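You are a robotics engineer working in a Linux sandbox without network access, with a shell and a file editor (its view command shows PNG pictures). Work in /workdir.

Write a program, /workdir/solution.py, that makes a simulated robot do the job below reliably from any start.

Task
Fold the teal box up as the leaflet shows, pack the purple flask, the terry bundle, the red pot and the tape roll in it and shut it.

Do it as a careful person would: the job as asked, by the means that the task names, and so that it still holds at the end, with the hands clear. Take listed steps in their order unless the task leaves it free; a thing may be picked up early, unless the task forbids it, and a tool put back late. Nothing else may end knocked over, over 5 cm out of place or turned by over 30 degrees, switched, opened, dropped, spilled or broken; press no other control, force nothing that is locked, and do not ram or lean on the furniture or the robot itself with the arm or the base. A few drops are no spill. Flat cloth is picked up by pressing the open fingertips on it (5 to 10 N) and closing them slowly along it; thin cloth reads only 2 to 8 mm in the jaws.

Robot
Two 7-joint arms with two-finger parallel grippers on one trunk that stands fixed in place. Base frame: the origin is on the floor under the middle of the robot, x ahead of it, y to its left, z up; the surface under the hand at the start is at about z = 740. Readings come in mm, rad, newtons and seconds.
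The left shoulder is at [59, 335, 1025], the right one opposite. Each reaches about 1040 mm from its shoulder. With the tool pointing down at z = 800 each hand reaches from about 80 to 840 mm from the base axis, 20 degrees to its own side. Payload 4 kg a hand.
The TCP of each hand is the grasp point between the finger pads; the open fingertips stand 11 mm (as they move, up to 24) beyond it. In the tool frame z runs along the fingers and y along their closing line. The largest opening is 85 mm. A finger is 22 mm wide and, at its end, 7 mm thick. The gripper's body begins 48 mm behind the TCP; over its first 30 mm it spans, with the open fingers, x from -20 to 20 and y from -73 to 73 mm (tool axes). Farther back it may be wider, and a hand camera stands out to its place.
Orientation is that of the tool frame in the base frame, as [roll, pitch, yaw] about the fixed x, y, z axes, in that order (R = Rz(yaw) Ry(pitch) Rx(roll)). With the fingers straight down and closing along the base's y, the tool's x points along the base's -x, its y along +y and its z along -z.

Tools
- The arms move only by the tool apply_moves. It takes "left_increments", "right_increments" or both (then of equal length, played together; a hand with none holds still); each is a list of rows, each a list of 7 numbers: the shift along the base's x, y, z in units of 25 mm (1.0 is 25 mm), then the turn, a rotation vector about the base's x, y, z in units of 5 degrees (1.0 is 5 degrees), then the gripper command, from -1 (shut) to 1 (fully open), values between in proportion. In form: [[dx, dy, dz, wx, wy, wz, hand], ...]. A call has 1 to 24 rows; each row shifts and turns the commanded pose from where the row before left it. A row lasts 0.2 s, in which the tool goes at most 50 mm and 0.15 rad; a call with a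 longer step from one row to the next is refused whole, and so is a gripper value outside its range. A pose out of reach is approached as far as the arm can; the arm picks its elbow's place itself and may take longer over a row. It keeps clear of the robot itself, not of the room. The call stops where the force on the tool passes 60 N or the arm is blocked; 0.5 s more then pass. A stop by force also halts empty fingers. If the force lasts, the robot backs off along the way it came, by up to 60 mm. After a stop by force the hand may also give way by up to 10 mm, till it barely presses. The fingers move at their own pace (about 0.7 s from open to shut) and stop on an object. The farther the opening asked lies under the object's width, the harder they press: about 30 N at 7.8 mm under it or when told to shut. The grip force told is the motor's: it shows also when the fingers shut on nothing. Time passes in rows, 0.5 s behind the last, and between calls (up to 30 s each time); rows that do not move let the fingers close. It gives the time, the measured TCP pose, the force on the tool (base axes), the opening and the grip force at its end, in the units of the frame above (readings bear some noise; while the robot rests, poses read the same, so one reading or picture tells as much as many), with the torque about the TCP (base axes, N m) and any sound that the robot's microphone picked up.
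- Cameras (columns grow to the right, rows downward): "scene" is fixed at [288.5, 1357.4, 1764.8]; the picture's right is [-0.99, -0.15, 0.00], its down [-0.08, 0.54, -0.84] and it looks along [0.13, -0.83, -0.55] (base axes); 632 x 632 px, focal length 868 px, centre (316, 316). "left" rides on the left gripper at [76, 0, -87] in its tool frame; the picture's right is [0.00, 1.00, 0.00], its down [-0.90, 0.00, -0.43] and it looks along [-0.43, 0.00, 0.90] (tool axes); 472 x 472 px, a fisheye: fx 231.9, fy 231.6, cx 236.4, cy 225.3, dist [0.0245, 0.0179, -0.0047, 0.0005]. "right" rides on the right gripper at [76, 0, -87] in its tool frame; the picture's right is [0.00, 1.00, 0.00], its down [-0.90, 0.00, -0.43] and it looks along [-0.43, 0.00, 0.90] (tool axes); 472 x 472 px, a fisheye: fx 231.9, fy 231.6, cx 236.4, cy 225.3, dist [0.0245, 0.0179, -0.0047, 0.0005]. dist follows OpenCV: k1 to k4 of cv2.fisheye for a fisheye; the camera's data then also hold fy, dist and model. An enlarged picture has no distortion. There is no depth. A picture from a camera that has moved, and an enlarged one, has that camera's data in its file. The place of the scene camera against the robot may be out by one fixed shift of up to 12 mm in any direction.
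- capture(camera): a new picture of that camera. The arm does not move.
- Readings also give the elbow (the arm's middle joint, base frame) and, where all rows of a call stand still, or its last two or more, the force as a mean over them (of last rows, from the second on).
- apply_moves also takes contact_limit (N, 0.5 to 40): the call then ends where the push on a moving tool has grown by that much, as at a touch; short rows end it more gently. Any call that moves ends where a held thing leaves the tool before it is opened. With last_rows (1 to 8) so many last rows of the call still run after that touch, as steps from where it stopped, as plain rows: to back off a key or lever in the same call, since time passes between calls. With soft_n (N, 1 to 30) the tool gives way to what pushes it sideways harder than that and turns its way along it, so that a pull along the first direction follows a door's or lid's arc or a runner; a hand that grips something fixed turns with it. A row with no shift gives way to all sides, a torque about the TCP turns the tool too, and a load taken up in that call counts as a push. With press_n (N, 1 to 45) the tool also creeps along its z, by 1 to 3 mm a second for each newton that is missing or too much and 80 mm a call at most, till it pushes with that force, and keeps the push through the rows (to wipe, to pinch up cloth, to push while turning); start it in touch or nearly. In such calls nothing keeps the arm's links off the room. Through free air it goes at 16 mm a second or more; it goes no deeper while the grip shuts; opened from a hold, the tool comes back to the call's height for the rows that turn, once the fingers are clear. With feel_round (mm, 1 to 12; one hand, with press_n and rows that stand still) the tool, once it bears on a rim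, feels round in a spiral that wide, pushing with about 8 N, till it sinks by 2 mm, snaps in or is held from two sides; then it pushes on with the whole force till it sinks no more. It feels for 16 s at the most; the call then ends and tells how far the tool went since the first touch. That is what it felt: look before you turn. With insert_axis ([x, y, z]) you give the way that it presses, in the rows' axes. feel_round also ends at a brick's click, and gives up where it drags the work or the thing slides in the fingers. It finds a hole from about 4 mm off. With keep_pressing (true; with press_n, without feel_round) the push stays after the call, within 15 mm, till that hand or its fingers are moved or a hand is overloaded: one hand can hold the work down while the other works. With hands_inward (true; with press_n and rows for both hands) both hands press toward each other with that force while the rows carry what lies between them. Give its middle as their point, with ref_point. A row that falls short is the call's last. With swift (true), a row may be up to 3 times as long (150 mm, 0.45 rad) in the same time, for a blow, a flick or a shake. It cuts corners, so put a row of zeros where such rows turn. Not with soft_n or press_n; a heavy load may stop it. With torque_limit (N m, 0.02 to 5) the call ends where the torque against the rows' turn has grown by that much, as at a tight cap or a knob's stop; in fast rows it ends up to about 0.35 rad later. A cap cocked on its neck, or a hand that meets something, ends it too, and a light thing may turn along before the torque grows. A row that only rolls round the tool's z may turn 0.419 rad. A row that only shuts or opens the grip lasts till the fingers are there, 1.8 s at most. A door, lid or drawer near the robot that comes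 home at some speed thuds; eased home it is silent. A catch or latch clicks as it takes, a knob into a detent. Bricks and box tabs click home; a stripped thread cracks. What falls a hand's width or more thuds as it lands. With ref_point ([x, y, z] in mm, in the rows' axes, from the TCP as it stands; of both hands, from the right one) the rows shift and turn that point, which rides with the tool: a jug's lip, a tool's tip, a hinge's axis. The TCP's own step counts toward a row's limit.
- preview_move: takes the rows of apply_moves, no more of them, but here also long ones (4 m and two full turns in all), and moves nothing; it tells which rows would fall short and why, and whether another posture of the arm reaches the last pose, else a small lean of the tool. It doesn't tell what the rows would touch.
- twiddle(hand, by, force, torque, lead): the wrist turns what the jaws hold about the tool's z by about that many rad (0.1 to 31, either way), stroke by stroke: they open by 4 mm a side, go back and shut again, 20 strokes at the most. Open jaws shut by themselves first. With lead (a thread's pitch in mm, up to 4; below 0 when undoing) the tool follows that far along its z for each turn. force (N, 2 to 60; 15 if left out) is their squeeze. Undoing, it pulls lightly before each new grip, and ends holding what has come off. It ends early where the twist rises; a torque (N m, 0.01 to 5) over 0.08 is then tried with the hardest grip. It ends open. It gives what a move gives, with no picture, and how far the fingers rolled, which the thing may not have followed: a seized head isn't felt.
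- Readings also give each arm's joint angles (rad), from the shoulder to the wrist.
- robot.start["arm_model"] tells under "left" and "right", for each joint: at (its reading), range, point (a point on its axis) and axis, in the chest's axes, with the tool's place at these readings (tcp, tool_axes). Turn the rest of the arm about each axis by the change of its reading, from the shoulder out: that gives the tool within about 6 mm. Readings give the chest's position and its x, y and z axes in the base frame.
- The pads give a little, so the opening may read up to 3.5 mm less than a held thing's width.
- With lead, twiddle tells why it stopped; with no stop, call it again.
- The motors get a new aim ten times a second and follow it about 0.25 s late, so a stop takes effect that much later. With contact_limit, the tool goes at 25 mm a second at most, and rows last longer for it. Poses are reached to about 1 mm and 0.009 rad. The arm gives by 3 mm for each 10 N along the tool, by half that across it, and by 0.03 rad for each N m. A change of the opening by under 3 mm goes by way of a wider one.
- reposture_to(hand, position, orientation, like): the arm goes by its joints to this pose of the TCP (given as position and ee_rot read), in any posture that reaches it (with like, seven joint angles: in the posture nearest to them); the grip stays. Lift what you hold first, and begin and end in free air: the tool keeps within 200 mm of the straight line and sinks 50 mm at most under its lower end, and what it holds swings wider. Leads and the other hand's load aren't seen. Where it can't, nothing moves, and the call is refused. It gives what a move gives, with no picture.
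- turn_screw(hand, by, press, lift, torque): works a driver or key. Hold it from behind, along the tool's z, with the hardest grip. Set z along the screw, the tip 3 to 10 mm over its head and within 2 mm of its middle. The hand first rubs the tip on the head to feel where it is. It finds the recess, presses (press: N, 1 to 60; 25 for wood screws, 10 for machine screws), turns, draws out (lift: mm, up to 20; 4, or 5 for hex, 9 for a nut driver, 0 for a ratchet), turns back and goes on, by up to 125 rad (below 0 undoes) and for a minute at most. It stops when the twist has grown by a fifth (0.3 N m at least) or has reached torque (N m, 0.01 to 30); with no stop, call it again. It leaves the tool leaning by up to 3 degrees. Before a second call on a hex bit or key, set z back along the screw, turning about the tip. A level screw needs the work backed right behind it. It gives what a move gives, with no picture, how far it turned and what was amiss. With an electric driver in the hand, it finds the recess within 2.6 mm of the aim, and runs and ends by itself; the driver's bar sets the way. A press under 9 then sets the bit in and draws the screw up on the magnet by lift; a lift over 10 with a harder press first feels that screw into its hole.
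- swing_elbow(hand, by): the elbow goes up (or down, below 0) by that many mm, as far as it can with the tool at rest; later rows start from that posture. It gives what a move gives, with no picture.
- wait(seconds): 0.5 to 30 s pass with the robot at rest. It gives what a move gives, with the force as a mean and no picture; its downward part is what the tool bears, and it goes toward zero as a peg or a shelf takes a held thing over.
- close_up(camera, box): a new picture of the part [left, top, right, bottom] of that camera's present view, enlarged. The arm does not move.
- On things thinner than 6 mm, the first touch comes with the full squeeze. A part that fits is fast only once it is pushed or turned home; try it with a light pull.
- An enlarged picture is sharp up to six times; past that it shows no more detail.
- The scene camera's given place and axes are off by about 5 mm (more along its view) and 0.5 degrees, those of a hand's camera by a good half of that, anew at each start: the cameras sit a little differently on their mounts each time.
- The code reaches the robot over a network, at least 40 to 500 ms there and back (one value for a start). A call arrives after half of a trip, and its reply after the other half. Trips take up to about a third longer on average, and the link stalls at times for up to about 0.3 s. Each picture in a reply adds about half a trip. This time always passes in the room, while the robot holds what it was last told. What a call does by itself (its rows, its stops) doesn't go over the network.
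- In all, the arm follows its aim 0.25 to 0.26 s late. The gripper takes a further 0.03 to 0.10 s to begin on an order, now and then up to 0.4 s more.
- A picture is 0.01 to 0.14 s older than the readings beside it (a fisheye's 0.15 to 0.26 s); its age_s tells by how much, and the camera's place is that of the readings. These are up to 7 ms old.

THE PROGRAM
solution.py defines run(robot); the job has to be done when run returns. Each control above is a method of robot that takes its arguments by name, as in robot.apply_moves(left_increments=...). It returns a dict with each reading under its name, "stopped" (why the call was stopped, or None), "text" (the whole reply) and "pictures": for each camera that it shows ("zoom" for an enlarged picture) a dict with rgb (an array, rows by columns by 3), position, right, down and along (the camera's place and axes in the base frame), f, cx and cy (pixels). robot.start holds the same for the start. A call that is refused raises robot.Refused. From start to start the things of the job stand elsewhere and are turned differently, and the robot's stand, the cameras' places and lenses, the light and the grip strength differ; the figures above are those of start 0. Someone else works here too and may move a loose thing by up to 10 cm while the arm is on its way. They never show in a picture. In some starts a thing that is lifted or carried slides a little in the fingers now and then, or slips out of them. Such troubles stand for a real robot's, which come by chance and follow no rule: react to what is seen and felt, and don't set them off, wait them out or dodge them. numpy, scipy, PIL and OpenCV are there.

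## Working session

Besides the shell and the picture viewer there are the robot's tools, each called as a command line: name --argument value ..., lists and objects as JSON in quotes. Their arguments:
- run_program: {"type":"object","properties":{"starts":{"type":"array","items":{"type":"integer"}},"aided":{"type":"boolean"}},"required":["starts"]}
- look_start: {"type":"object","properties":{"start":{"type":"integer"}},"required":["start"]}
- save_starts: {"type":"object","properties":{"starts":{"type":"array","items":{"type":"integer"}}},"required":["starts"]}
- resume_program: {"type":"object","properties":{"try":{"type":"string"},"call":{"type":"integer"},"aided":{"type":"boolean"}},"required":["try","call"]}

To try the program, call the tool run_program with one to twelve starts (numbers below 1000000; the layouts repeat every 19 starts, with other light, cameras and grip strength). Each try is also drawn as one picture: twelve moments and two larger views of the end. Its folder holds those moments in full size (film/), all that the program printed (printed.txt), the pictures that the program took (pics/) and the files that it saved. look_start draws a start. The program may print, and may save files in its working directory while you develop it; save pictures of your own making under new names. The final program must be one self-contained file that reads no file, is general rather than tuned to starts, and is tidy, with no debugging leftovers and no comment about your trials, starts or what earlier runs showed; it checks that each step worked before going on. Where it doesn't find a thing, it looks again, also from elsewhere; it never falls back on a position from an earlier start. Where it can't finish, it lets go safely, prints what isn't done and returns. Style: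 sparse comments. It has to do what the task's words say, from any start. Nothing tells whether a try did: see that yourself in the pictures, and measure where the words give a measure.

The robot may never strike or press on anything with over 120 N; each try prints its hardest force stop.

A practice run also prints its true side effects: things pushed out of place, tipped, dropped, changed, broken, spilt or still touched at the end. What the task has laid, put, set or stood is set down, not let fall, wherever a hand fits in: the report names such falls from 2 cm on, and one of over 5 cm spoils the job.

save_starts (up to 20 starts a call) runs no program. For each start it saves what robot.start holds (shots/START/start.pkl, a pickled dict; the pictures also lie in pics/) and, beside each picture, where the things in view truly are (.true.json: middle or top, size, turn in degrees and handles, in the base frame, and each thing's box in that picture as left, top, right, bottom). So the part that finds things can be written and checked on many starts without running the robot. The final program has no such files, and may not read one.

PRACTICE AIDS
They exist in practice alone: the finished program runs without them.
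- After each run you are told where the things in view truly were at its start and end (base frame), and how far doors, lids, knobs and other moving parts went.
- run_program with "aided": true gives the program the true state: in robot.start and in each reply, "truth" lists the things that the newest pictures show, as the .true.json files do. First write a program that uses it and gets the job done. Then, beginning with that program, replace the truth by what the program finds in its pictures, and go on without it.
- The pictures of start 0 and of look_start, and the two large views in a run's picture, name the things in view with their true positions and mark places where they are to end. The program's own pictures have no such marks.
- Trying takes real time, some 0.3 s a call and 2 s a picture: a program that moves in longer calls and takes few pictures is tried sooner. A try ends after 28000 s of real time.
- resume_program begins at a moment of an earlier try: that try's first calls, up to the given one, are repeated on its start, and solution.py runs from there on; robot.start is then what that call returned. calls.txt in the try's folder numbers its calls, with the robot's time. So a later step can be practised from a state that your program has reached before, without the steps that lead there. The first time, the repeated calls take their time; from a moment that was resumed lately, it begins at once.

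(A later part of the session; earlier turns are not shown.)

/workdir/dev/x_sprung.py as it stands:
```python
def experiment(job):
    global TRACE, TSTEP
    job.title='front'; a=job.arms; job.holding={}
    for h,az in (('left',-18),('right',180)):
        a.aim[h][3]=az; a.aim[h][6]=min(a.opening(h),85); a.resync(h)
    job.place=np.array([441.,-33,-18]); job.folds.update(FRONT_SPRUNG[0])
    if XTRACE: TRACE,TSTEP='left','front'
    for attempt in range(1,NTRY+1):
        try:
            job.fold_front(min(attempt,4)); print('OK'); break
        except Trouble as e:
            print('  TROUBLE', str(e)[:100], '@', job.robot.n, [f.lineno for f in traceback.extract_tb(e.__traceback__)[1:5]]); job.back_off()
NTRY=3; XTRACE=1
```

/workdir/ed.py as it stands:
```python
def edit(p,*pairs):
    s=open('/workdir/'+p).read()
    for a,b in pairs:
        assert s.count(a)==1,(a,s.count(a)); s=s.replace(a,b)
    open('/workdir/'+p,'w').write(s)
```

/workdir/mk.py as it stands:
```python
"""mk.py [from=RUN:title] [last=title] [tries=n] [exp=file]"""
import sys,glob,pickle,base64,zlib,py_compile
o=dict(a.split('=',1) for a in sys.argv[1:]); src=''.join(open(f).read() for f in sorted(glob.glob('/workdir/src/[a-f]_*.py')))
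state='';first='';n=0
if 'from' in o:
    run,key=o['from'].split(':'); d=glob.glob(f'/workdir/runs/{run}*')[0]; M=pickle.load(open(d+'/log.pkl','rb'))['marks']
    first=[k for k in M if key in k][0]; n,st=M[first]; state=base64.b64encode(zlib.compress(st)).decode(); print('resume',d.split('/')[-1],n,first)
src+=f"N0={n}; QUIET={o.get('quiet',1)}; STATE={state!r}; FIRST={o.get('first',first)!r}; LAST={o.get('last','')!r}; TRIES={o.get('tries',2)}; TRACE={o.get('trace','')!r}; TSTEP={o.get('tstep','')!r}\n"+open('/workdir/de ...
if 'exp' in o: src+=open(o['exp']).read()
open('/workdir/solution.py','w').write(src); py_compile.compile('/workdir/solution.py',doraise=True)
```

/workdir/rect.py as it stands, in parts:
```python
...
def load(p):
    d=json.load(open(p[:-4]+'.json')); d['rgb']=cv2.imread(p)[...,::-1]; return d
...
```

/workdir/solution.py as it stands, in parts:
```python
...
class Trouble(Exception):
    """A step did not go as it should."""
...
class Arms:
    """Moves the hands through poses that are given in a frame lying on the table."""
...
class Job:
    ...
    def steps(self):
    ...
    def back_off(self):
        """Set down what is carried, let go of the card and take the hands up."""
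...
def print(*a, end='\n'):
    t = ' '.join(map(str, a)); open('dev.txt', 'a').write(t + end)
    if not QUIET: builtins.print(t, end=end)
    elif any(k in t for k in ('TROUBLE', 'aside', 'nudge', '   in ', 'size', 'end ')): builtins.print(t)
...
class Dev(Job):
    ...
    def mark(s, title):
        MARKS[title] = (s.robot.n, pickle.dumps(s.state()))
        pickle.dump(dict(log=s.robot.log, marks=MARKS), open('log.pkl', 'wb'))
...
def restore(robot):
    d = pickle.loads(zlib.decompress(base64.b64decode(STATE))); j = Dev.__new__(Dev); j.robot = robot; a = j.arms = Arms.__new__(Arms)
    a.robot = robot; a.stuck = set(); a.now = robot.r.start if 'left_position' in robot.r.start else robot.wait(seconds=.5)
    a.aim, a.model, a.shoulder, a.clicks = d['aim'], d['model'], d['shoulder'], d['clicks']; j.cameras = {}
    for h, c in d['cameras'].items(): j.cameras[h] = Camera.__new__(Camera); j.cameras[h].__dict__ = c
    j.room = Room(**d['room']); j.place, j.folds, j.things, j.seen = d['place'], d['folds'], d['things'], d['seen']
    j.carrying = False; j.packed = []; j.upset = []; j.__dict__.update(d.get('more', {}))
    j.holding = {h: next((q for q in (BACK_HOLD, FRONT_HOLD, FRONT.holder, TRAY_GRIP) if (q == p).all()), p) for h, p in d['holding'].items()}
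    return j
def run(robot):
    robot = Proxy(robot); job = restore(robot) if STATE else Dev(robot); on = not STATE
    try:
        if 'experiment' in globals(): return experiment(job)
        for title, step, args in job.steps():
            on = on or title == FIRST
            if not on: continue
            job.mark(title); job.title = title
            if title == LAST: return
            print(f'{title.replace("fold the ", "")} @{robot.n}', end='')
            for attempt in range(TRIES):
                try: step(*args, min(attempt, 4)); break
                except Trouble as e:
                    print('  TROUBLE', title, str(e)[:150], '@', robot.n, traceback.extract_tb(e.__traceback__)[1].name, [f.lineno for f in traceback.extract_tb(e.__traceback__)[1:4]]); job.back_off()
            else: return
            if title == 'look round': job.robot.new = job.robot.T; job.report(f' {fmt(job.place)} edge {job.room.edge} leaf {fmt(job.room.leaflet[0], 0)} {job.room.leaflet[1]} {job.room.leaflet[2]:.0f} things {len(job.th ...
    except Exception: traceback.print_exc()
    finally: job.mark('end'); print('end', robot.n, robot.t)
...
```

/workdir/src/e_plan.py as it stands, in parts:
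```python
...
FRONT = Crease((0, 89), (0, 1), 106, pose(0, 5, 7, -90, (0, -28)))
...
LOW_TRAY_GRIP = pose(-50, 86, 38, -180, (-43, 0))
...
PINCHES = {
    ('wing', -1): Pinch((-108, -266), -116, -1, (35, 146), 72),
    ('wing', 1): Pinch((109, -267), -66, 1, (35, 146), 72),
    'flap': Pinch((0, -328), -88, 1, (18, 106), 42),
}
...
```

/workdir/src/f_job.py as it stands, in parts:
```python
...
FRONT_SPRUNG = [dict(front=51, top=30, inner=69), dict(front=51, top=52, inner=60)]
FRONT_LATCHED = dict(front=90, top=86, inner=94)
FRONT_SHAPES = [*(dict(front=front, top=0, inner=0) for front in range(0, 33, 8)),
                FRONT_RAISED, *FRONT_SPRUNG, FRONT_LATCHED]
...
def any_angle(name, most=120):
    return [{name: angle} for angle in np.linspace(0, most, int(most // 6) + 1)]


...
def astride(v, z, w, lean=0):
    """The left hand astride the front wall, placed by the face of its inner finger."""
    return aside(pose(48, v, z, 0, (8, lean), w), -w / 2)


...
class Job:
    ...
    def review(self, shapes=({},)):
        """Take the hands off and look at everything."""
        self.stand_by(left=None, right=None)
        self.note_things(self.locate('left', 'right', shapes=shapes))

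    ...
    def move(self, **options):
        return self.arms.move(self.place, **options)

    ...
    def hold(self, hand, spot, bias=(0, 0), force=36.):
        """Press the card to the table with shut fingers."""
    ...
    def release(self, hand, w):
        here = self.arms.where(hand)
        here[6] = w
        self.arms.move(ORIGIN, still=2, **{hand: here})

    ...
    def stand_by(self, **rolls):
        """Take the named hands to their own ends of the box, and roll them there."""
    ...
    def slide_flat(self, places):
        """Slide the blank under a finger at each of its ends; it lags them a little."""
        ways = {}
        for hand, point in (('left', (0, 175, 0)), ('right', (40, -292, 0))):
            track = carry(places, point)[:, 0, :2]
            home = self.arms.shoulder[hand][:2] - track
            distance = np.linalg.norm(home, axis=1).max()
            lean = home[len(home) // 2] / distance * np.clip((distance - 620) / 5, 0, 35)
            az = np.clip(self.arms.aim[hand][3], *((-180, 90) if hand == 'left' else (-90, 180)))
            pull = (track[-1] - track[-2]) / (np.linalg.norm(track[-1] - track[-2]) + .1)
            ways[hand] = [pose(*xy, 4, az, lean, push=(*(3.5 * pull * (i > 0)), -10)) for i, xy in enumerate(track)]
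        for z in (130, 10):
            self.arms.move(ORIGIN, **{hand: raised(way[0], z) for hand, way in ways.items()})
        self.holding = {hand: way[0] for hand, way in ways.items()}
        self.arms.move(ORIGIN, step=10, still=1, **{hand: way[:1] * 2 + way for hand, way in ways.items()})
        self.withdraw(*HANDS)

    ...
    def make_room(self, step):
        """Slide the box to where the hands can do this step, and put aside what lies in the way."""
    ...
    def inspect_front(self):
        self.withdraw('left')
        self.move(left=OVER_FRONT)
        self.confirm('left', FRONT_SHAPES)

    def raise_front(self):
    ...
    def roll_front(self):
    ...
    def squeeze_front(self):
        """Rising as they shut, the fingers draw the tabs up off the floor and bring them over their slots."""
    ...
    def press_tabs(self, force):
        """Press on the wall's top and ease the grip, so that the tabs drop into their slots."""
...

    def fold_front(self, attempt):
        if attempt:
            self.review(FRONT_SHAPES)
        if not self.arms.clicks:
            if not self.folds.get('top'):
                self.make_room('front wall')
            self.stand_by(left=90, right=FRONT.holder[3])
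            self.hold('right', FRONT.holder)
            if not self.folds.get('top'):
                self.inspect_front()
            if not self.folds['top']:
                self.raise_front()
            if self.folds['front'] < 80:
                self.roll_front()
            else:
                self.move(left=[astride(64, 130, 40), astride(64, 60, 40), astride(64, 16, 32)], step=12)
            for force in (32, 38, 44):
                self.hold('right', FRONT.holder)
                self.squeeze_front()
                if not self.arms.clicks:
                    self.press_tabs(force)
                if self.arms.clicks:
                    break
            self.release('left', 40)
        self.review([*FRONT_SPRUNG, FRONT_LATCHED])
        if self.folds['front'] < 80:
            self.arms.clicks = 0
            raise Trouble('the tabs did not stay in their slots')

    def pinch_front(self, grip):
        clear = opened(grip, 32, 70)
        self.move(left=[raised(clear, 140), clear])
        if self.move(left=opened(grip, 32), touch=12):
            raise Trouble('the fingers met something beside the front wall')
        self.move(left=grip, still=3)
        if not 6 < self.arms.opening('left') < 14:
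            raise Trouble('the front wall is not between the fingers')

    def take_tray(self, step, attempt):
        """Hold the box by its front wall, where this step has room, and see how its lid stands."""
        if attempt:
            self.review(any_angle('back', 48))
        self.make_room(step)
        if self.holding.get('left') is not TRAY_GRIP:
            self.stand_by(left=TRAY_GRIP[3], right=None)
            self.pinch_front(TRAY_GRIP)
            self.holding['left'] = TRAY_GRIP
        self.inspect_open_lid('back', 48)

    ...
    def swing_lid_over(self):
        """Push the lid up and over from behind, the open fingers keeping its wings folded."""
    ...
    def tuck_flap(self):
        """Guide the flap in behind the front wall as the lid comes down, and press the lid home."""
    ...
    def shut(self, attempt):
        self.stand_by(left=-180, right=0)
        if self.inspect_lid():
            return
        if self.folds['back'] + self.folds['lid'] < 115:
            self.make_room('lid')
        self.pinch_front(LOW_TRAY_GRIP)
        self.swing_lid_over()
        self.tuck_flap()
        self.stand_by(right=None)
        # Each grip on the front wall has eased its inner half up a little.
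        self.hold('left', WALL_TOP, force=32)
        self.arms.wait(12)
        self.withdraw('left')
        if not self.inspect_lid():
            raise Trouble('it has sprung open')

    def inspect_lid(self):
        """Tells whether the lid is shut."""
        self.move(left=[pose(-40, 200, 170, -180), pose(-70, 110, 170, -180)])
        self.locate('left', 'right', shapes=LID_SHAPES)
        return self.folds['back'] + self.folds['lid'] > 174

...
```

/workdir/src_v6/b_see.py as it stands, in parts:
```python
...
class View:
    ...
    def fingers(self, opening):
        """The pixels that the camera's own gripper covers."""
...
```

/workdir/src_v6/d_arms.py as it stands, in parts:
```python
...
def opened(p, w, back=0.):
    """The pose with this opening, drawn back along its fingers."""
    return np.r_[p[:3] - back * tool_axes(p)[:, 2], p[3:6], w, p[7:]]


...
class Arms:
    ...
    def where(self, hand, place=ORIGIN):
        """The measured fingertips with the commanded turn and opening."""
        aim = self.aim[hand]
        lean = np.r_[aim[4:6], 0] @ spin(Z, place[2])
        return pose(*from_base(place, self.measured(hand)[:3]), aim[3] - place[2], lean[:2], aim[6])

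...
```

```bash
cd /workdir; python3 - <<'E'
from ed import edit
s=open('src/f_job.py').read()
a=s.index("    def fold_front(self, attempt):"); b=s.index("        self.review([*FRONT_SPRUNG, FRONT_LATCHED])")
s=s[:a]+'''    def latch_front(self):
        if self.folds['front'] < 80:
            self.roll_front()
        else:
            self.move(left=[astride(64, 130, 40), astride(64, 60, 40), astride(64, 16, 32)], step=12)
        for force in (32, 38, 44):
            self.hold('right', FRONT.holder)
            self.squeeze_front()
            if not self.arms.clicks:
                self.press_tabs(force)
            if self.arms.clicks:
                return

    def fold_front(self, attempt):
        if attempt:
            self.review(FRONT_SHAPES)
        if not self.arms.clicks:
            if self.folds.get('front', 0) < 80:
                self.make_room('front wall')
            self.stand_by(left=90, right=FRONT.holder[3])
            self.hold('right', FRONT.holder)
            if not self.folds.get('top'):
                self.inspect_front()
            if not self.folds['top']:
                self.raise_front()
            try:
                self.latch_front()
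            finally:
                # A wall that springs back would wedge itself between half-open fingers.
                self.release('left', 40 if self.arms.clicks else 82)
'''+s[b:]
open('src/f_job.py','w').write(s)
edit('src/f_job.py',
("""        for hand, point in (('left', (0, 175, 0)), ('right', (40, -292, 0))):
""","""        for hand, point in (('left', (0, 0 if self.folds.get('top') else 175, 0)), ('right', (40, -292, 0))):
"""))
E
sed -i 's/XTRACE=1/XTRACE=0/' dev/x_sprung.py; python3 mk.py from='062:front wall' quiet=0 exp=dev/x_sprung.py
```

```text
resume 062_start409 110 fold the front wall
```

resume_program --try "061_start409" --call 164 --aided true

```text
start 409: the program ran to its end; ended at 463 s after 42 calls; force stops 0; side effects: none; picture: runs/068_start409/film.png
truly, at the start (base frame, mm): teal box middle [485.0, 11.0, 741.0], turned 159.0 degrees; purple flask middle [352.0, 357.0, 753.0], turned -148.0 degrees; teal box inside top [484.0, 10.0, 743.0], turned 159.0 degrees; terry bundle middle [356.0, 232.0, 754.0], turned 54.0 degrees; red pot middle [442.0, 289.0, 752.0], turned 76.0 degrees; tape roll middle [593.0, 379.0, 749.0], turned 27.0 degrees; teal box right side middle [383.0, 51.0, 741.0], turned to 0.0 degrees (shut 90.0, open 0.0); teal box right back ear middle [342.0, -56.0, 741.0], turned to 0.0 degrees (shut 90.0, open 0.0); teal box back wall middle [444.0, -96.0, 741.0], turned to -0.0 degrees (shut 90.0, open 0.0); teal box right front ear middle [424.0, 158.0, 741.0], turned to -0.0 degrees (shut 90.0, open 0.0); teal box front wall middle [526.0, 119.0, 741.0], turned to -0.0 degrees (shut 90.0, open 0.0); teal box right lid wing middle [311.0, -166.0, 741.0], turned to 0.0 degrees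 (shut 90.0, open 0.0); teal box wall top middle [536.0, 146.0, 741.0], turned to -0.0 degrees (shut 90.0, open 0.0); teal box left side middle [587.0, -28.0, 741.0], turned to 0.0 degrees (shut 90.0, open 0.0); teal box lid middle [405.0, -198.0, 741.0], turned to 0.0 degrees (shut 90.0, open 0.0); teal box left back ear middle [547.0, -134.0, 741.0], turned to 0.0 degrees (shut 90.0, open 0.0)
truly, at the end (base frame, mm): teal box middle [441.0, -88.0, 742.0], turned 169.0 degrees; purple flask middle [352.0, 357.0, 753.0], turned -148.0 degrees; teal box inside top [441.0, -90.0, 743.0], turned 169.0 degrees; terry bundle middle [356.0, 232.0, 754.0], turned 54.0 degrees; red pot middle [442.0, 289.0, 752.0], turned 76.0 degrees; tape roll middle [593.0, 379.0, 749.0], turned 27.0 degrees; teal box wall top middle [457.0, -3.0, 793.0], turned to 85.7 degrees (shut 90.0, open 0.0); teal box left lid wing middle [497.0, -330.0, 742.0], turned to 0.0 degrees (shut 90.0, open 0.0); teal box lid flap middle [381.0, -412.0, 742.0], turned to 0.3 degrees (shut 90.0, open 0.0); teal box lid middle [400.0, -308.0, 741.0], turned to 0.0 degrees (shut 90.0, open 0.0); teal box front wall middle [458.0, 0.0, 767.0], turned to 89.4 degrees (shut 90.0, open 0.0); teal box inner wall middle [456.0, -7.0, 768.0], turned to 93.5 degrees (shut 90.0, open 0.0); teal box right lid wing middle [302.0, -294.0, 742.0], turned to 0.5 degrees (shut 90.0, open 0.0); teal box left back ear middle [480.0, -183.0, 767.0], turned to 88.8 degrees (shut 90.0, open 0.0); teal box back wall middle [420.0, -201.0, 742.0], turned to -0.0 degrees (shut 90.0, open 0.0); teal box right side middle [358.0, -73.0, 767.0], turned to 89.1 degrees (shut 90.0, open 0.0)
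truly, parts that move: teal box right side turns from 90 (shut) to 0 (open) degrees: 0 at the start, 0 to 89.1 on the way, 89.1 at the end; teal box right back ear turns from 90 (shut) to 0 (open) degrees: 0 at the start, 0 to 89.8 on the way, 89.7 at the end; teal box back wall turns from 90 (shut) to 0 (open) degrees: -0 at the start, -0.5 to 0.6 on the way, -0 at the end; teal box right front ear turns from 90 (shut) to 0 (open) degrees: -0 at the start, -0 to 90 on the way, 89.6 at the end; teal box front wall turns from 90 (shut) to 0 (open) degrees: -0 at the start, -0 to 90.5 on the way, 89.4 at the end; teal box right lid wing turns from 90 (shut) to 0 (open) degrees: 0 at the start, 0 to 0.6 on the way, 0.5 at the end; teal box wall top turns from 90 (shut) to 0 (open) degrees: -0 at the start, -0 to 85.9 on the way, 85.7 at the end; teal box left side turns from 90 (shut) to 0 (open) degrees: 0 at the start, 0 to 89.1 on the way, 89.1 at the end
   @114 est front=54 front=51 inner=69 s-=85 top=34
   @123 front=49 e++=87
   drag [1 -58 19] got [5 -52 13] at [450 -87 -10]
   heard click, click call 143
   @152 est front=90 front=89 inner=94 e++=90 e-+=90 top=86
OK
end 152 462.8
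```

```bash
cd /workdir; cat > dev/x_inject.py <<'E'
def experiment(job):
    rng=np.random.default_rng(int(abs(job.robot.start['left_ft_force'][0]*1000+job.robot.start['right_ft_force'][1]*77+job.robot.start['left_position'][0]*10))+SEED)
    orig=Arms.move; st=dict(k=0,n=0)
    def move(s,*a,**kw):
        r=orig(s,*a,**kw); st['n']+=1
        if st['n']==st['k']:
            fr=[f for f in traceback.extract_stack() if f.lineno<1600 and f.filename.endswith('solution.py') and f.name not in('move','run','experiment')]
            raise Trouble('INJ '+' '.join(f'{f.name}:{f.lineno}' for f in fr[1:3]))
        return r
    Arms.move=move
    N={'side':22,'ears':22,'front wall':38,'back wall':14,'wing':10,'flap':10,'pack':12,'shut':24,'look':1}
    for title,step,args in job.steps():
        job.mark(title); job.title=title; n=next(v for k,v in N.items() if k in title)
        st.update(n=0,k=int(rng.integers(1,n+1)) if rng.random()<P.get(next(k for k in N if k in title),.5) else 0)
        for attempt in range(5):
            try: step(*args,attempt); break
            except Trouble as e:
                st['k']=0
                print('  TROUBLE',title.replace('fold the ',''),str(e)[:90],'@',job.robot.n,*([] if 'INJ' in str(e) else [[f.lineno for f in traceback.extract_tb(e.__traceback__)[1:4]]]))
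                try: job.back_off()
                except Trouble as e: print('  TROUBLE back_off',str(e)[:80]); job.back_off()
                job.mark(title+f' again{attempt}')
        else: return
        st['k']=0
SEED=1; P={'look':0,'front wall':.8,'shut':1,'pack':.35}
E
python3 mk.py exp=dev/x_inject.py; grep -n "^# ---- dev" solution.py
```

```text
1547:# ---- dev harness
```

run_program --starts '[314,302,303,306,313,301]' --aided true

```text
start 314: the program ran to its end; ended at 1029 s after 482 calls; force stops 0; side effects: none; picture: runs/069_start314/film.png
truly, at the start (base frame, mm): teal box middle [485.0, 11.0, 741.0], turned 159.0 degrees; purple flask middle [352.0, 357.0, 753.0], turned -148.0 degrees; teal box inside top [484.0, 10.0, 743.0], turned 159.0 degrees; terry bundle middle [356.0, 232.0, 754.0], turned 54.0 degrees; red pot middle [442.0, 289.0, 752.0], turned 76.0 degrees; tape roll middle [593.0, 379.0, 749.0], turned 27.0 degrees; teal box right side middle [383.0, 51.0, 741.0], turned to 0.0 degrees (shut 90.0, open 0.0); teal box right back ear middle [342.0, -56.0, 741.0], turned to 0.0 degrees (shut 90.0, open 0.0); teal box back wall middle [444.0, -96.0, 741.0], turned to -0.0 degrees (shut 90.0, open 0.0); teal box right front ear middle [424.0, 158.0, 741.0], turned to -0.0 degrees (shut 90.0, open 0.0); teal box front wall middle [526.0, 119.0, 741.0], turned to -0.0 degrees (shut 90.0, open 0.0); teal box right lid wing middle [311.0, -166.0, 741.0], turned to 0.0 degrees (shut 90.0, open 0.0); teal box wall top middle [536.0, 146.0, 741.0], turned to -0.0 degrees (shut 90.0, open 0.0); teal box lid middle [405.0, -198.0, 741.0], turned to 0.0 degrees (shut 90.0, open 0.0); teal box left side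 middle [587.0, -28.0, 741.0], turned to 0.0 degrees (shut 90.0, open 0.0); teal box left back ear middle [547.0, -134.0, 741.0], turned to 0.0 degrees (shut 90.0, open 0.0)
truly, at the end (base frame, mm): teal box wall top middle [396.0, -15.0, 793.0], turned to 79.7 degrees (shut 90.0, open 0.0); teal box inner wall middle [396.0, -19.0, 769.0], turned to 99.4 degrees (shut 90.0, open 0.0); teal box front wall middle [397.0, -12.0, 767.0], turned to 89.5 degrees (shut 90.0, open 0.0); teal box lid flap middle [396.0, -24.0, 767.0], turned to 86.1 degrees (shut 90.0, open 0.0); teal box lid middle [390.0, -108.0, 790.0], turned to 93.7 degrees (shut 90.0, open 0.0); teal box right lid wing middle [310.0, -99.0, 771.0], turned to 88.0 degrees (shut 90.0, open 0.0); teal box right side middle [306.0, -95.0, 767.0], turned to 89.7 degrees (shut 90.0, open 0.0); teal box left lid wing middle [470.0, -111.0, 771.0], turned to 87.9 degrees (shut 90.0, open 0.0); teal box left side middle [474.0, -107.0, 767.0], turned to 89.5 degrees (shut 90.0, open 0.0); teal box back wall middle [383.0, -191.0, 767.0], turned to 87.6 degrees (shut 90.0, open 0.0)
truly, parts that move: teal box right side turns from 90 (shut) to 0 (open) degrees: 0 at the start, 0 to 150.2 on the way, 89.7 at the end; teal box right back ear turns from 90 (shut) to 0 (open) degrees: 0 at the start, -42.5 to 165.6 on the way, 89.5 at the end; teal box back wall turns from 90 (shut) to 0 (open) degrees: -0 at the start, -0.5 to 90.5 on the way, 87.6 at the end; teal box right front ear turns from 90 (shut) to 0 (open) degrees: -0 at the start, -42.6 to 166.1 on the way, 89.6 at the end; teal box front wall turns from 90 (shut) to 0 (open) degrees: -0 at the start, -0 to 90.5 on the way, 89.5 at the end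; teal box right lid wing turns from 90 (shut) to 0 (open) degrees: 0 at the start, -3.8 to 144.2 on the way, 88 at the end; teal box wall top turns from 90 (shut) to 0 (open) degrees: -0 at the start, -0.1 to 98.1 on the way, 79.7 at the end; teal box lid turns from 90 (shut) to 0 (open) degrees: 0 at the start, -2.9 to 93.7 on the way, 93.7 at the end
  TROUBLE near side INJ push_over:1024 @ 26
  TROUBLE back ears INJ fold_ear:1062 @ 101
  TROUBLE front wall INJ make_room:987 drag:966 @ 155
  TROUBLE near wing INJ take_tray:1194 make_room:987 @ 242
  TROUBLE pack the purple flask INJ put_in:1431 stand_by:933 @ 328
  TROUBLE pack the terry bundle INJ put_in:1433 lift:1376 @ 366
  TROUBLE pack the red pot INJ put_in:1433 lift:1369 @ 402
   size red [32 399 12] tilt 0 est pitch 0 err [0 0 2]  gap 12
   in pur[-38 24 16] ter[36 -42 17] red[-24 -54 15] tap[26 41 12]
  TROUBLE shut the lid INJ stand_by:933 @ 476
end 482 1028.1

start 302: the program ran to its end; ended at 956 s after 458 calls; force stops 0; side effects: none; picture: runs/069_start302/film.png
truly, at the start (base frame, mm): teal box middle [490.0, 14.0, 741.0], turned 151.0 degrees; purple flask middle [321.0, 290.0, 753.0], turned 136.0 degrees; teal box inside top [489.0, 12.0, 743.0], turned 151.0 degrees; terry bundle middle [434.0, 272.0, 754.0], turned -83.0 degrees; red pot middle [530.0, 347.0, 752.0], turned 58.0 degrees; tape roll middle [646.0, 223.0, 749.0], turned -110.0 degrees; teal box back wall middle [434.0, -86.0, 741.0], turned to -0.0 degrees (shut 90.0, open 0.0); teal box left back ear middle [529.0, -140.0, 741.0], turned to 0.0 degrees (shut 90.0, open 0.0); teal box right back ear middle [339.0, -32.0, 741.0], turned to 0.0 degrees (shut 90.0, open 0.0); teal box left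 side middle [586.0, -40.0, 741.0], turned to 0.0 degrees (shut 90.0, open 0.0); teal box right side middle [395.0, 68.0, 741.0], turned to 0.0 degrees (shut 90.0, open 0.0); teal box lid middle [380.0, -182.0, 741.0], turned to 0.0 degrees (shut 90.0, open 0.0); teal box left lid wing middle [465.0, -234.0, 741.0], turned to 0.0 degrees (shut 90.0, open 0.0); teal box right lid wing middle [292.0, -136.0, 741.0], turned to 0.0 degrees (shut 90.0, open 0.0); teal box front wall middle [547.0, 113.0, 741.0], turned to -0.0 degrees (shut 90.0, open 0.0); teal box left front ear middle [642.0, 60.0, 741.0], turned to -0.0 degrees (shut 90.0, open 0.0)
truly, at the end (base frame, mm): teal box wall top middle [397.0, -23.0, 793.0], turned to 87.2 degrees (shut 90.0, open 0.0); teal box lid flap middle [397.0, -30.0, 769.0], turned to 86.9 degrees (shut 90.0, open 0.0); teal box front wall middle [398.0, -20.0, 767.0], turned to 89.5 degrees (shut 90.0, open 0.0); teal box inner wall middle [397.0, -26.0, 768.0], turned to 93.3 degrees (shut 90.0, open 0.0); teal box lid middle [392.0, -114.0, 791.0], turned to 91.7 degrees (shut 90.0, open 0.0); teal box right lid wing middle [312.0, -107.0, 771.0], turned to 87.9 degrees (shut 90.0, open 0.0); teal box right side middle [308.0, -104.0, 767.0], turned to 89.3 degrees (shut 90.0, open 0.0); teal box left lid wing middle [472.0, -116.0, 771.0], turned to 87.9 degrees (shut 90.0, open 0.0); teal box left side middle [476.0, -114.0, 767.0], turned to 89.3 degrees (shut 90.0, open 0.0); teal box back wall middle [387.0, -198.0, 767.0], turned to 89.1 degrees (shut 90.0, open 0.0)
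truly, parts that move: teal box back wall turns from 90 (shut) to 0 (open) degrees: -0 at the start, -0.5 to 90.5 on the way, 89.1 at the end; teal box left back ear turns from 90 (shut) to 0 (open) degrees: 0 at the start, -23.2 to 166.5 on the way, 89.8 at the end; teal box right back ear turns from 90 (shut) to 0 (open) degrees: 0 at the start, -14.9 to 166.4 on the way, 89.6 at the end; teal box left side turns from 90 (shut) to 0 (open) degrees: 0 at the start, 0 to 144.5 on the way, 89.3 at the end; teal box right side turns from 90 (shut) to 0 (open) degrees: 0 at the start, 0 to 141.8 on the way, 89.3 at the end; teal box lid turns from 90 (shut) to 0 (open) degrees: 0 at the start, -3.1 to 91.7 on the way, 91.7 at the end; teal box left lid wing turns from 90 (shut) to 0 (open) degrees: 0 at the start, -0.1 to 143.5 on the way, 87.9 at the end; teal box right lid wing turns from 90 (shut) to 0 (open) degrees: 0 at the start, 0 to 143.8 on the way, 87.9 at the end
  TROUBLE back ears INJ fold_ear:1062 @ 91
  TROUBLE front wall INJ raise_front:1096 inspect_front:1084 @ 153
  TROUBLE flap INJ near_lid:1208 @ 286
  TROUBLE pack the purple flask INJ put_in:1433 lift:1372 @ 327
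   size pur [-100 395 13] tilt 0 est pitch 0 err [5 -4 2] yaw 0 gap 12
   in pur[-36 27 16] ter[32 -38 17] red[-26 -57 15] tap[25 41 12]
  TROUBLE shut the lid INJ swing_lid_over:1464 @ 424
end 458 955.2

start 303: the program ran to its end; ended at 755 s after 335 calls; force stops 0; side effects: none; picture: runs/069_start303/film.png
truly, at the start (base frame, mm): teal box middle [533.0, -150.0, 741.0], turned -179.0 degrees; purple flask middle [364.0, 53.0, 753.0], turned 164.0 degrees; teal box inside top [533.0, -152.0, 743.0], turned -179.0 degrees; terry bundle middle [497.0, 179.0, 754.0], turned 96.0 degrees; red pot middle [682.0, 116.0, 752.0], turned 55.0 degrees; tape roll middle [600.0, 145.0, 749.0], turned 68.0 degrees; teal box back wall middle [536.0, -265.0, 741.0], turned to -0.0 degrees (shut 90.0, open 0.0); teal box right back ear middle [427.0, -267.0, 741.0], turned to 0.0 degrees (shut 90.0, open 0.0); teal box right side middle [424.0, -153.0, 741.0], turned to 0.0 degrees (shut 90.0, open 0.0); teal box right lid wing middle [440.0, -380.0, 741.0], turned to 0.0 degrees (shut 90.0, open 0.0); teal box lid middle [539.0, -375.0, 741.0], turned to 0.0 degrees (shut 90.0, open 0.0); teal box inner wall middle [529.0, 22.0, 741.0], turned to -0.0 degrees (shut 90.0, open 0.0); teal box left back ear middle [646.0, -262.0, 741.0], turned to 0.0 degrees (shut 90.0, open 0.0); teal box wall top middle [530.0, -7.0, 741.0], turned to -0.0 degrees (shut 90.0, open 0.0); teal box left side middle [643.0, -148.0, 741.0], turned to 0.0 degrees (shut 90.0, open 0.0); teal box left lid wing middle [638.0, -375.0, 741.0], turned to 0.0 degrees (shut 90.0, open 0.0)
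truly, at the end (base frame, mm): teal box middle [415.0, -126.0, 741.0], turned 172.0 degrees; purple flask middle [364.0, 53.0, 753.0], turned 164.0 degrees; teal box inside top [415.0, -127.0, 743.0], turned 172.0 degrees; terry bundle middle [497.0, 179.0, 754.0], turned 96.0 degrees; red pot middle [682.0, 116.0, 752.0], turned 55.0 degrees; tape roll middle [600.0, 145.0, 749.0], turned 68.0 degrees; teal box wall top middle [427.0, -40.0, 793.0], turned to 80.5 degrees (shut 90.0, open 0.0); teal box lid flap middle [375.0, -409.0, 862.0], turned to 58.8 degrees (shut 90.0, open 0.0); teal box front wall middle [428.0, -37.0, 767.0], turned to 89.5 degrees (shut 90.0, open 0.0); teal box right front ear middle [372.0, -33.0, 768.0], turned to 89.6 degrees (shut 90.0, open 0.0); teal box inner wall middle [427.0, -44.0, 768.0], turned to 98.6 degrees (shut 90.0, open 0.0); teal box left lid wing middle [467.0, -338.0, 822.0], turned to 85.1 degrees (shut 90.0, open 0.0); teal box right side middle [332.0, -114.0, 767.0], turned to 88.8 degrees (shut 90.0, open 0.0); teal box lid middle [386.0, -333.0, 803.0], turned to -0.7 degrees (shut 90.0, open 0.0); teal box left side middle [499.0, -137.0, 767.0], turned to 88.8 degrees (shut 90.0, open 0.0); teal box right lid wing middle [307.0, -316.0, 822.0], turned to 85.2 degrees (shut 90.0, open 0.0)
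truly, parts that move: teal box back wall turns from 90 (shut) to 0 (open) degrees: -0 at the start, -0.4 to 30.9 on the way, 30.5 at the end; teal box right back ear turns from 90 (shut) to 0 (open) degrees: 0 at the start, -23.6 to 166.3 on the way, 88.1 at the end; teal box right side turns from 90 (shut) to 0 (open) degrees: 0 at the start, 0 to 144.7 on the way, 88.8 at the end; teal box right lid wing turns from 90 (shut) to 0 (open) degrees: 0 at the start, -0.4 to 143.1 on the way, 85.2 at the end; teal box lid turns from 90 (shut) to 0 (open) degrees: 0 at the start, -2.9 to 14 on the way, -0.7 at the end; teal box inner wall turns from 90 (shut) to 0 (open) degrees: -0 at the start, -1.6 to 109.6 on the way, 98.6 at the end; teal box left back ear turns from 90 (shut) to 0 (open) degrees: 0 at the start, -20.5 to 165.4 on the way, 88.5 at the end; teal box wall top turns from 90 (shut) to 0 (open) degrees: -0 at the start, -0.2 to 96.8 on the way, 80.5 at the end
  TROUBLE back ears INJ fold_ear:1062 @ 80
  TROUBLE front wall INJ latch_front:1155 press_tabs:1137 @ 179
  TROUBLE raise the back wall INJ take_tray:1199 inspect_open_lid:1202 @ 218
  TROUBLE flap INJ inspect_open_lid:1202 @ 305
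  TROUBLE flap the box is not in plain view @ 316 [1248, 1193, 857]
  TROUBLE flap the box is not in plain view @ 322 [1248, 1193, 857]
  TROUBLE flap the box is not in plain view @ 328 [1248, 1193, 857]
  TROUBLE flap the box is not in plain view @ 334 [1248, 1193, 857]
end 335 754.7

start 306: the program ran to its end; ended at 675 s after 364 calls; force stops 0; side effects: none; picture: runs/069_start306/film.png
truly, at the start (base frame, mm): teal box middle [505.0, -83.0, 741.0], turned -179.0 degrees; purple flask middle [478.0, 158.0, 753.0], turned -169.0 degrees; teal box inside top [505.0, -85.0, 743.0], turned -179.0 degrees; terry bundle middle [628.0, 271.0, 754.0], turned 25.0 degrees; red pot middle [348.0, 116.0, 752.0], turned -64.0 degrees; tape roll middle [466.0, 253.0, 749.0], turned 114.0 degrees; teal box back wall middle [508.0, -198.0, 741.0], turned to -0.0 degrees (shut 90.0, open 0.0); teal box left side middle [614.0, -80.0, 741.0], turned to 0.0 degrees (shut 90.0, open 0.0); teal box left back ear middle [617.0, -195.0, 741.0], turned to 0.0 degrees (shut 90.0, open 0.0); teal box right side middle [395.0, -86.0, 741.0], turned to 0.0 degrees (shut 90.0, open 0.0); teal box front wall middle [502.0, 32.0, 741.0], turned to -0.0 degrees (shut 90.0, open 0.0); teal box right back ear middle [398.0, -200.0, 741.0], turned to 0.0 degrees (shut 90.0, open 0.0); teal box left front ear middle [611.0, 35.0, 741.0], turned to -0.0 degrees (shut 90.0, open 0.0); teal box wall top middle [501.0, 61.0, 741.0], turned to -0.0 degrees (shut 90.0, open 0.0); teal box lid middle [510.0, -307.0, 741.0], turned to 0.0 degrees (shut 90.0, open 0.0); leaflet middle [811.0, -148.0, 873.0], turned -108.0 degrees
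truly, at the end (base frame, mm): teal box middle [441.0, -109.0, 741.0], turned 172.0 degrees; purple flask middle [478.0, 158.0, 753.0], turned -169.0 degrees; teal box inside top [440.0, -110.0, 743.0], turned 172.0 degrees; terry bundle middle [628.0, 271.0, 754.0], turned 25.0 degrees; red pot middle [348.0, 116.0, 752.0], turned -64.0 degrees; tape roll middle [466.0, 253.0, 749.0], turned 114.0 degrees; teal box lid flap middle [401.0, -396.0, 858.0], turned to 51.8 degrees (shut 90.0, open 0.0); teal box wall top middle [452.0, -23.0, 793.0], turned to 81.4 degrees (shut 90.0, open 0.0); teal box front wall middle [453.0, -20.0, 767.0], turned to 89.5 degrees (shut 90.0, open 0.0); teal box inner wall middle [452.0, -27.0, 768.0], turned to 97.7 degrees (shut 90.0, open 0.0); teal box left lid wing middle [493.0, -323.0, 819.0], turned to 85.7 degrees (shut 90.0, open 0.0); teal box lid middle [412.0, -318.0, 799.0], turned to 3.4 degrees (shut 90.0, open 0.0); teal box right side middle [357.0, -97.0, 767.0], turned to 89.9 degrees (shut 90.0, open 0.0); teal box right lid wing middle [332.0, -301.0, 819.0], turned to 84.5 degrees (shut 90.0, open 0.0); teal box left side middle [524.0, -120.0, 767.0], turned to 89.9 degrees (shut 90.0, open 0.0); teal box right back ear middle [374.0, -188.0, 767.0], turned to 86.5 degrees (shut 90.0, open 0.0)
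truly, parts that move: teal box back wall turns from 90 (shut) to 0 (open) degrees: -0 at the start, -0.4 to 0.3 on the way, 0 at the end; teal box left side turns from 90 (shut) to 0 (open) degrees: 0 at the start, 0 to 146.7 on the way, 89.9 at the end; teal box left back ear turns from 90 (shut) to 0 (open) degrees: 0 at the start, -27.9 to 167.7 on the way, 87.1 at the end; teal box right side turns from 90 (shut) to 0 (open) degrees: 0 at the start, 0 to 146 on the way, 89.9 at the end; teal box front wall turns from 90 (shut) to 0 (open) degrees: -0 at the start, -0 to 90.6 on the way, 89.5 at the end; teal box right back ear turns from 90 (shut) to 0 (open) degrees: 0 at the start, -27.5 to 165.8 on the way, 86.5 at the end; teal box left front ear turns from 90 (shut) to 0 (open) degrees: -0 at the start, -27.9 to 163 on the way, 89.6 at the end; teal box wall top turns from 90 (shut) to 0 (open) degrees: -0 at the start, -0.9 to 98 on the way, 81.4 at the end
  TROUBLE far side INJ push_over:1023 @ 57
  TROUBLE front wall INJ raise_front:1095 lift_edge:999 @ 159
  TROUBLE raise the back wall INJ take_tray:1197 pinch_front:1186 @ 219
  TROUBLE near wing INJ pinch_lid:1212 carry_lid:1215 @ 251
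  TROUBLE far wing INJ take_tray:1194 make_room:987 @ 286
  TROUBLE flap INJ carry_lid:1215 @ 333
  TROUBLE flap the box is not in plain view @ 345 [1248, 1193, 857]
  TROUBLE flap the box is not in plain view @ 351 [1248, 1193, 857]
  TROUBLE flap the box is not in plain view @ 357 [1248, 1193, 857]
  TROUBLE flap the box is not in plain view @ 363 [1248, 1193, 857]
end 364 675.2

start 313: the program ran to its end; ended at 805 s after 388 calls; force stops 0; side effects: none; picture: runs/069_start313/film.png
truly, at the start (base frame, mm): teal box middle [606.0, -106.0, 741.0], turned 144.0 degrees; purple flask middle [569.0, 243.0, 753.0], turned 97.0 degrees; teal box inside top [605.0, -107.0, 743.0], turned 144.0 degrees; terry bundle middle [419.0, 152.0, 754.0], turned 73.0 degrees; red pot middle [545.0, 142.0, 752.0], turned 88.0 degrees; tape roll middle [720.0, 209.0, 749.0], turned 140.0 degrees; teal box back wall middle [538.0, -199.0, 741.0], turned to -0.0 degrees (shut 90.0, open 0.0); teal box right back ear middle [450.0, -134.0, 741.0], turned to 0.0 degrees (shut 90.0, open 0.0); teal box right side middle [517.0, -41.0, 741.0], turned to 0.0 degrees (shut 90.0, open 0.0); teal box lid middle [474.0, -287.0, 741.0], turned to 0.0 degrees (shut 90.0, open 0.0); teal box right lid wing middle [391.0, -231.0, 741.0], turned to 0.0 degrees (shut 90.0, open 0.0); teal box left back ear middle [627.0, -263.0, 741.0], turned to 0.0 degrees (shut 90.0, open 0.0); teal box left side middle [695.0, -171.0, 741.0], turned to 0.0 degrees (shut 90.0, open 0.0); teal box left lid wing middle [552.0, -348.0, 741.0], turned to 0.0 degrees (shut 90.0, open 0.0); teal box right front ear middle [585.0, 51.0, 741.0], turned to -0.0 degrees (shut 90.0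, open 0.0); teal box front wall middle [674.0, -13.0, 741.0], turned to -0.0 degrees (shut 90.0, open 0.0)
truly, at the end (base frame, mm): teal box wall top middle [498.0, -24.0, 792.0], turned to 94.8 degrees (shut 90.0, open 0.0); teal box front wall middle [498.0, -21.0, 767.0], turned to 89.5 degrees (shut 90.0, open 0.0); teal box inner wall middle [497.0, -27.0, 767.0], turned to 85.7 degrees (shut 90.0, open 0.0); teal box lid flap middle [496.0, -32.0, 767.0], turned to 84.8 degrees (shut 90.0, open 0.0); teal box lid middle [478.0, -115.0, 790.0], turned to 93.6 degrees (shut 90.0, open 0.0); teal box right lid wing middle [401.0, -96.0, 770.0], turned to 88.0 degrees (shut 90.0, open 0.0); teal box right side middle [398.0, -91.0, 767.0], turned to 89.8 degrees (shut 90.0, open 0.0); teal box left lid wing middle [557.0, -129.0, 770.0], turned to 88.0 degrees (shut 90.0, open 0.0); teal box left side middle [562.0, -126.0, 767.0], turned to 89.8 degrees (shut 90.0, open 0.0); teal box back wall middle [461.0, -196.0, 767.0], turned to 88.0 degrees (shut 90.0, open 0.0)
truly, parts that move: teal box back wall turns from 90 (shut) to 0 (open) degrees: -0 at the start, -0.1 to 90.5 on the way, 88 at the end; teal box right back ear turns from 90 (shut) to 0 (open) degrees: 0 at the start, -27.9 to 165.7 on the way, 89.5 at the end; teal box right side turns from 90 (shut) to 0 (open) degrees: 0 at the start, -0.1 to 146.5 on the way, 89.8 at the end; teal box lid turns from 90 (shut) to 0 (open) degrees: 0 at the start, -3.7 to 93.6 on the way, 93.6 at the end; teal box right lid wing turns from 90 (shut) to 0 (open) degrees: 0 at the start, 0 to 144.1 on the way, 88 at the end; teal box left back ear turns from 90 (shut) to 0 (open) degrees: 0 at the start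, -24.5 to 164.8 on the way, 89.5 at the end; teal box left side turns from 90 (shut) to 0 (open) degrees: 0 at the start, 0 to 145 on the way, 89.8 at the end; teal box left lid wing turns from 90 (shut) to 0 (open) degrees: 0 at the start, -0.1 to 143.5 on the way, 88 at the end
  TROUBLE near side INJ make_room:987 drag:966 @ 16
  TROUBLE front wall INJ stand_by:929 withdraw:921 @ 126
  TROUBLE near wing INJ near_lid:1208 @ 204
   in pur[-36 21 16] ter[31 -40 17] red[-26 -53 15] tap[26 39 12]
  TROUBLE shut the lid the fingers met something beside the front wall @ 355 [1496, 1185]
end 388 804.7

start 301: the program ran to its end; ended at 1100 s after 489 calls; force stops 0; side effects: none; picture: runs/069_start301/film.png
truly, at the start (base frame, mm): teal box middle [475.0, -133.0, 741.0], turned 162.0 degrees; purple flask middle [481.0, 163.0, 753.0], turned -53.0 degrees; teal box inside top [475.0, -135.0, 743.0], turned 162.0 degrees; terry bundle middle [360.0, 98.0, 754.0], turned -3.0 degrees; red pot middle [655.0, 31.0, 752.0], turned 46.0 degrees; tape roll middle [574.0, 193.0, 749.0], turned 5.0 degrees; teal box inner wall middle [528.0, 30.0, 741.0], turned to -0.0 degrees (shut 90.0, open 0.0); teal box right side middle [371.0, -100.0, 741.0], turned to 0.0 degrees (shut 90.0, open 0.0); teal box back wall middle [440.0, -243.0, 741.0], turned to -0.0 degrees (shut 90.0, open 0.0); teal box wall top middle [519.0, 3.0, 741.0], turned to -0.0 degrees (shut 90.0, open 0.0); teal box front wall middle [511.0, -24.0, 741.0], turned to -0.0 degrees (shut 90.0, open 0.0); teal box right back ear middle [336.0, -208.0, 741.0], turned to 0.0 degrees (shut 90.0, open 0.0); teal box right front ear middle [406.0, 10.0, 741.0], turned to -0.0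 degrees (shut 90.0, open 0.0); teal box left side middle [580.0, -167.0, 741.0], turned to -0.0 degrees (shut 90.0, open 0.0); teal box left back ear middle [544.0, -276.0, 741.0], turned to 0.0 degrees (shut 90.0, open 0.0); teal box left front ear middle [615.0, -58.0, 741.0], turned to -0.0 degrees (shut 90.0, open 0.0)
truly, at the end (base frame, mm): teal box wall top middle [428.0, -37.0, 793.0], turned to 89.7 degrees (shut 90.0, open 0.0); teal box front wall middle [428.0, -34.0, 767.0], turned to 89.5 degrees (shut 90.0, open 0.0); teal box inner wall middle [427.0, -40.0, 767.0], turned to 90.8 degrees (shut 90.0, open 0.0); teal box lid flap middle [427.0, -44.0, 768.0], turned to 87.1 degrees (shut 90.0, open 0.0); teal box lid middle [416.0, -127.0, 791.0], turned to 91.7 degrees (shut 90.0, open 0.0); teal box right lid wing middle [337.0, -114.0, 771.0], turned to 87.9 degrees (shut 90.0, open 0.0); teal box right side middle [333.0, -111.0, 767.0], turned to 89.4 degrees (shut 90.0, open 0.0); teal box left lid wing middle [496.0, -135.0, 771.0], turned to 87.9 degrees (shut 90.0, open 0.0); teal box left side middle [500.0, -133.0, 767.0], turned to 89.4 degrees (shut 90.0, open 0.0); teal box back wall middle [405.0, -211.0, 767.0], turned to 89.6 degrees (shut 90.0, open 0.0)
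truly, parts that move: teal box inner wall turns from 90 (shut) to 0 (open) degrees: -0 at the start, -1.6 to 109.6 on the way, 90.8 at the end; teal box right side turns from 90 (shut) to 0 (open) degrees: 0 at the start, 0 to 143.1 on the way, 89.4 at the end; teal box back wall turns from 90 (shut) to 0 (open) degrees: -0 at the start, -0.3 to 90.5 on the way, 89.6 at the end; teal box wall top turns from 90 (shut) to 0 (open) degrees: -0 at the start, -0.8 to 97.1 on the way, 89.7 at the end; teal box front wall turns from 90 (shut) to 0 (open) degrees: -0 at the start, -0 to 90.9 on the way, 89.5 at the end; teal box right back ear turns from 90 (shut) to 0 (open) degrees: 0 at the start, -19.3 to 167 on the way, 89.8 at the end; teal box right front ear turns from 90 (shut) to 0 (open) degrees: -0 at the start, -19.4 to 164.3 on the way, 89.6 at the end; teal box left side turns from 90 (shut) to 0 (open) degrees: -0 at the start, -0 to 142.5 on the way, 89.4 at the end
  TROUBLE near side INJ side_stands:1029 stand_by:933 @ 31
  TROUBLE raise the back wall INJ take_tray:1197 pinch_front:1183 @ 203
  TROUBLE near wing INJ  @ 239
  TROUBLE far wing INJ take_tray:1194 make_room:987 @ 264
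  TROUBLE pack the terry bundle INJ put_in:1433 lift:1369 @ 346
   size ter [-24 143 14] tilt 0 est pitch 0 err [-1 0 2] yaw 0 gap 10
   aside terry bundle @ 364
  TROUBLE pack the tape roll INJ put_in:1439 set_down:1380 @ 418
   in pur[-34 26 16] ter[35 -38 17] red[-23 -57 15] tap[26 41 12]
  TROUBLE shut the lid INJ pinch_front:1186 @ 456
end 489 1098.5
```

```bash
cd /workdir; tail -12 runs/069_start313/dev.txt | cut -c1-170; python3 - <<'E'
import pickle
P=pickle.load(open('/workdir/runs/069_start313/log.pkl','rb'))
for l in P['log']:
    if 349<=l['n']<=356 and l['call']=='apply_moves': r=l['r']; print(l['n'],r['left_position'],r['left_ft_force'],r['left_opening'],r['stopped'])
E
```

```text
   @249 top=85
   drag [17 28 -11] got [19 27 -11] at [477 -111 -12]
   @256 est back=28
   @267 est w+=82
   @270 est back=28
   @281 est flap=59 flap=59
   in pur[-36 21 16] ter[31 -40 17] red[-26 -53 15] tap[26 39 12]
   @353 est back=29 est lid=-2 w+=86
  TROUBLE shut the lid the fingers met something beside the front wall @ 355 [1496, 1185]
   @363 est back=28 est lid=-2
   @388 est back=88 est lid=92 inner=86 w+=88 lid=94 flap=85 w-=88 top=95
end 388 804.7
349 [470.1, 121.5, 924.2] [0.5, -0.1, -0.9] 0.2 None
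350 [437.5, 13.5, 936.0] [0.1, -0.2, 0.2] 0.2 None
354 [385.7, -3.4, 842.7] [0.6, 0.0, -0.1] 32.6 None
355 [429.2, -10.9, 794.9] [-0.5, -0.1, 0.4] 32.6 stopped in row 3 (left hand): the force on the tool changed by as much as was asked; the commanded pose now lies on the row's line, as far along as the tool got
356 [430.6, -12.1, 794.3] [-0.6, 0.6, 0.3] 46.3 None
```

```bash
cd /workdir; python3 - <<'E'
from ed import edit
edit('src/f_job.py',
("""        if self.inspect_lid():
            return
        if self.folds['back'] + self.folds['lid'] < 115:
            self.make_room('lid')
        self.pinch_front(LOW_TRAY_GRIP)
        self.swing_lid_over()
        self.tuck_flap()
        self.stand_by(right=None)
""","""        if not self.inspect_lid():
            if self.folds['back'] + self.folds['lid'] < 115:
                self.make_room('lid')
            self.pinch_front(LOW_TRAY_GRIP)
            self.swing_lid_over()
            self.tuck_flap()
        self.stand_by(right=None)
"""),
("""            self.review(any_angle('back', 48))
""","""            panels = any_angle(step, 96)[::2] if step in PINCHES else [{}]
            self.review([back | panel for back, panel in product(any_angle('back', 48), panels)])
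"""),
("""        if self.move(left=opened(grip, 32), touch=12):
""","""        touched = self.move(left=opened(grip, 32), touch=12)
        if touched and np.linalg.norm(self.arms.where('left', self.place)[:3] - grip[:3]) > 5:
"""))
E
sed -i "s/^SEED=1.*/SEED=2; P={'look':0,'front wall':1,'shut':1,'pack':.25,'flap':1,'wing':.8,'back wall':.8}/; s/'side':22,'ears':22,'front wall':38,'back wall':14,'wing':10,'flap':10,'pack':12,'shut':24/'side':22,'ears':22,'front wall':38,'back wall':16,'wing':9,'flap':7,'pack':14,'shut':22/" dev/x_inject.py
python3 - <<'E'
s=open('/workdir/dev/x_inject.py').read()
s=s.replace("k=int(rng.integers(1,n+1))","k=int(rng.integers(n//3+1,n+1))"); open('/workdir/dev/x_inject.py','w').write(s)
E
python3 mk.py exp=dev/x_inject.py
```

```text
(no output)
```

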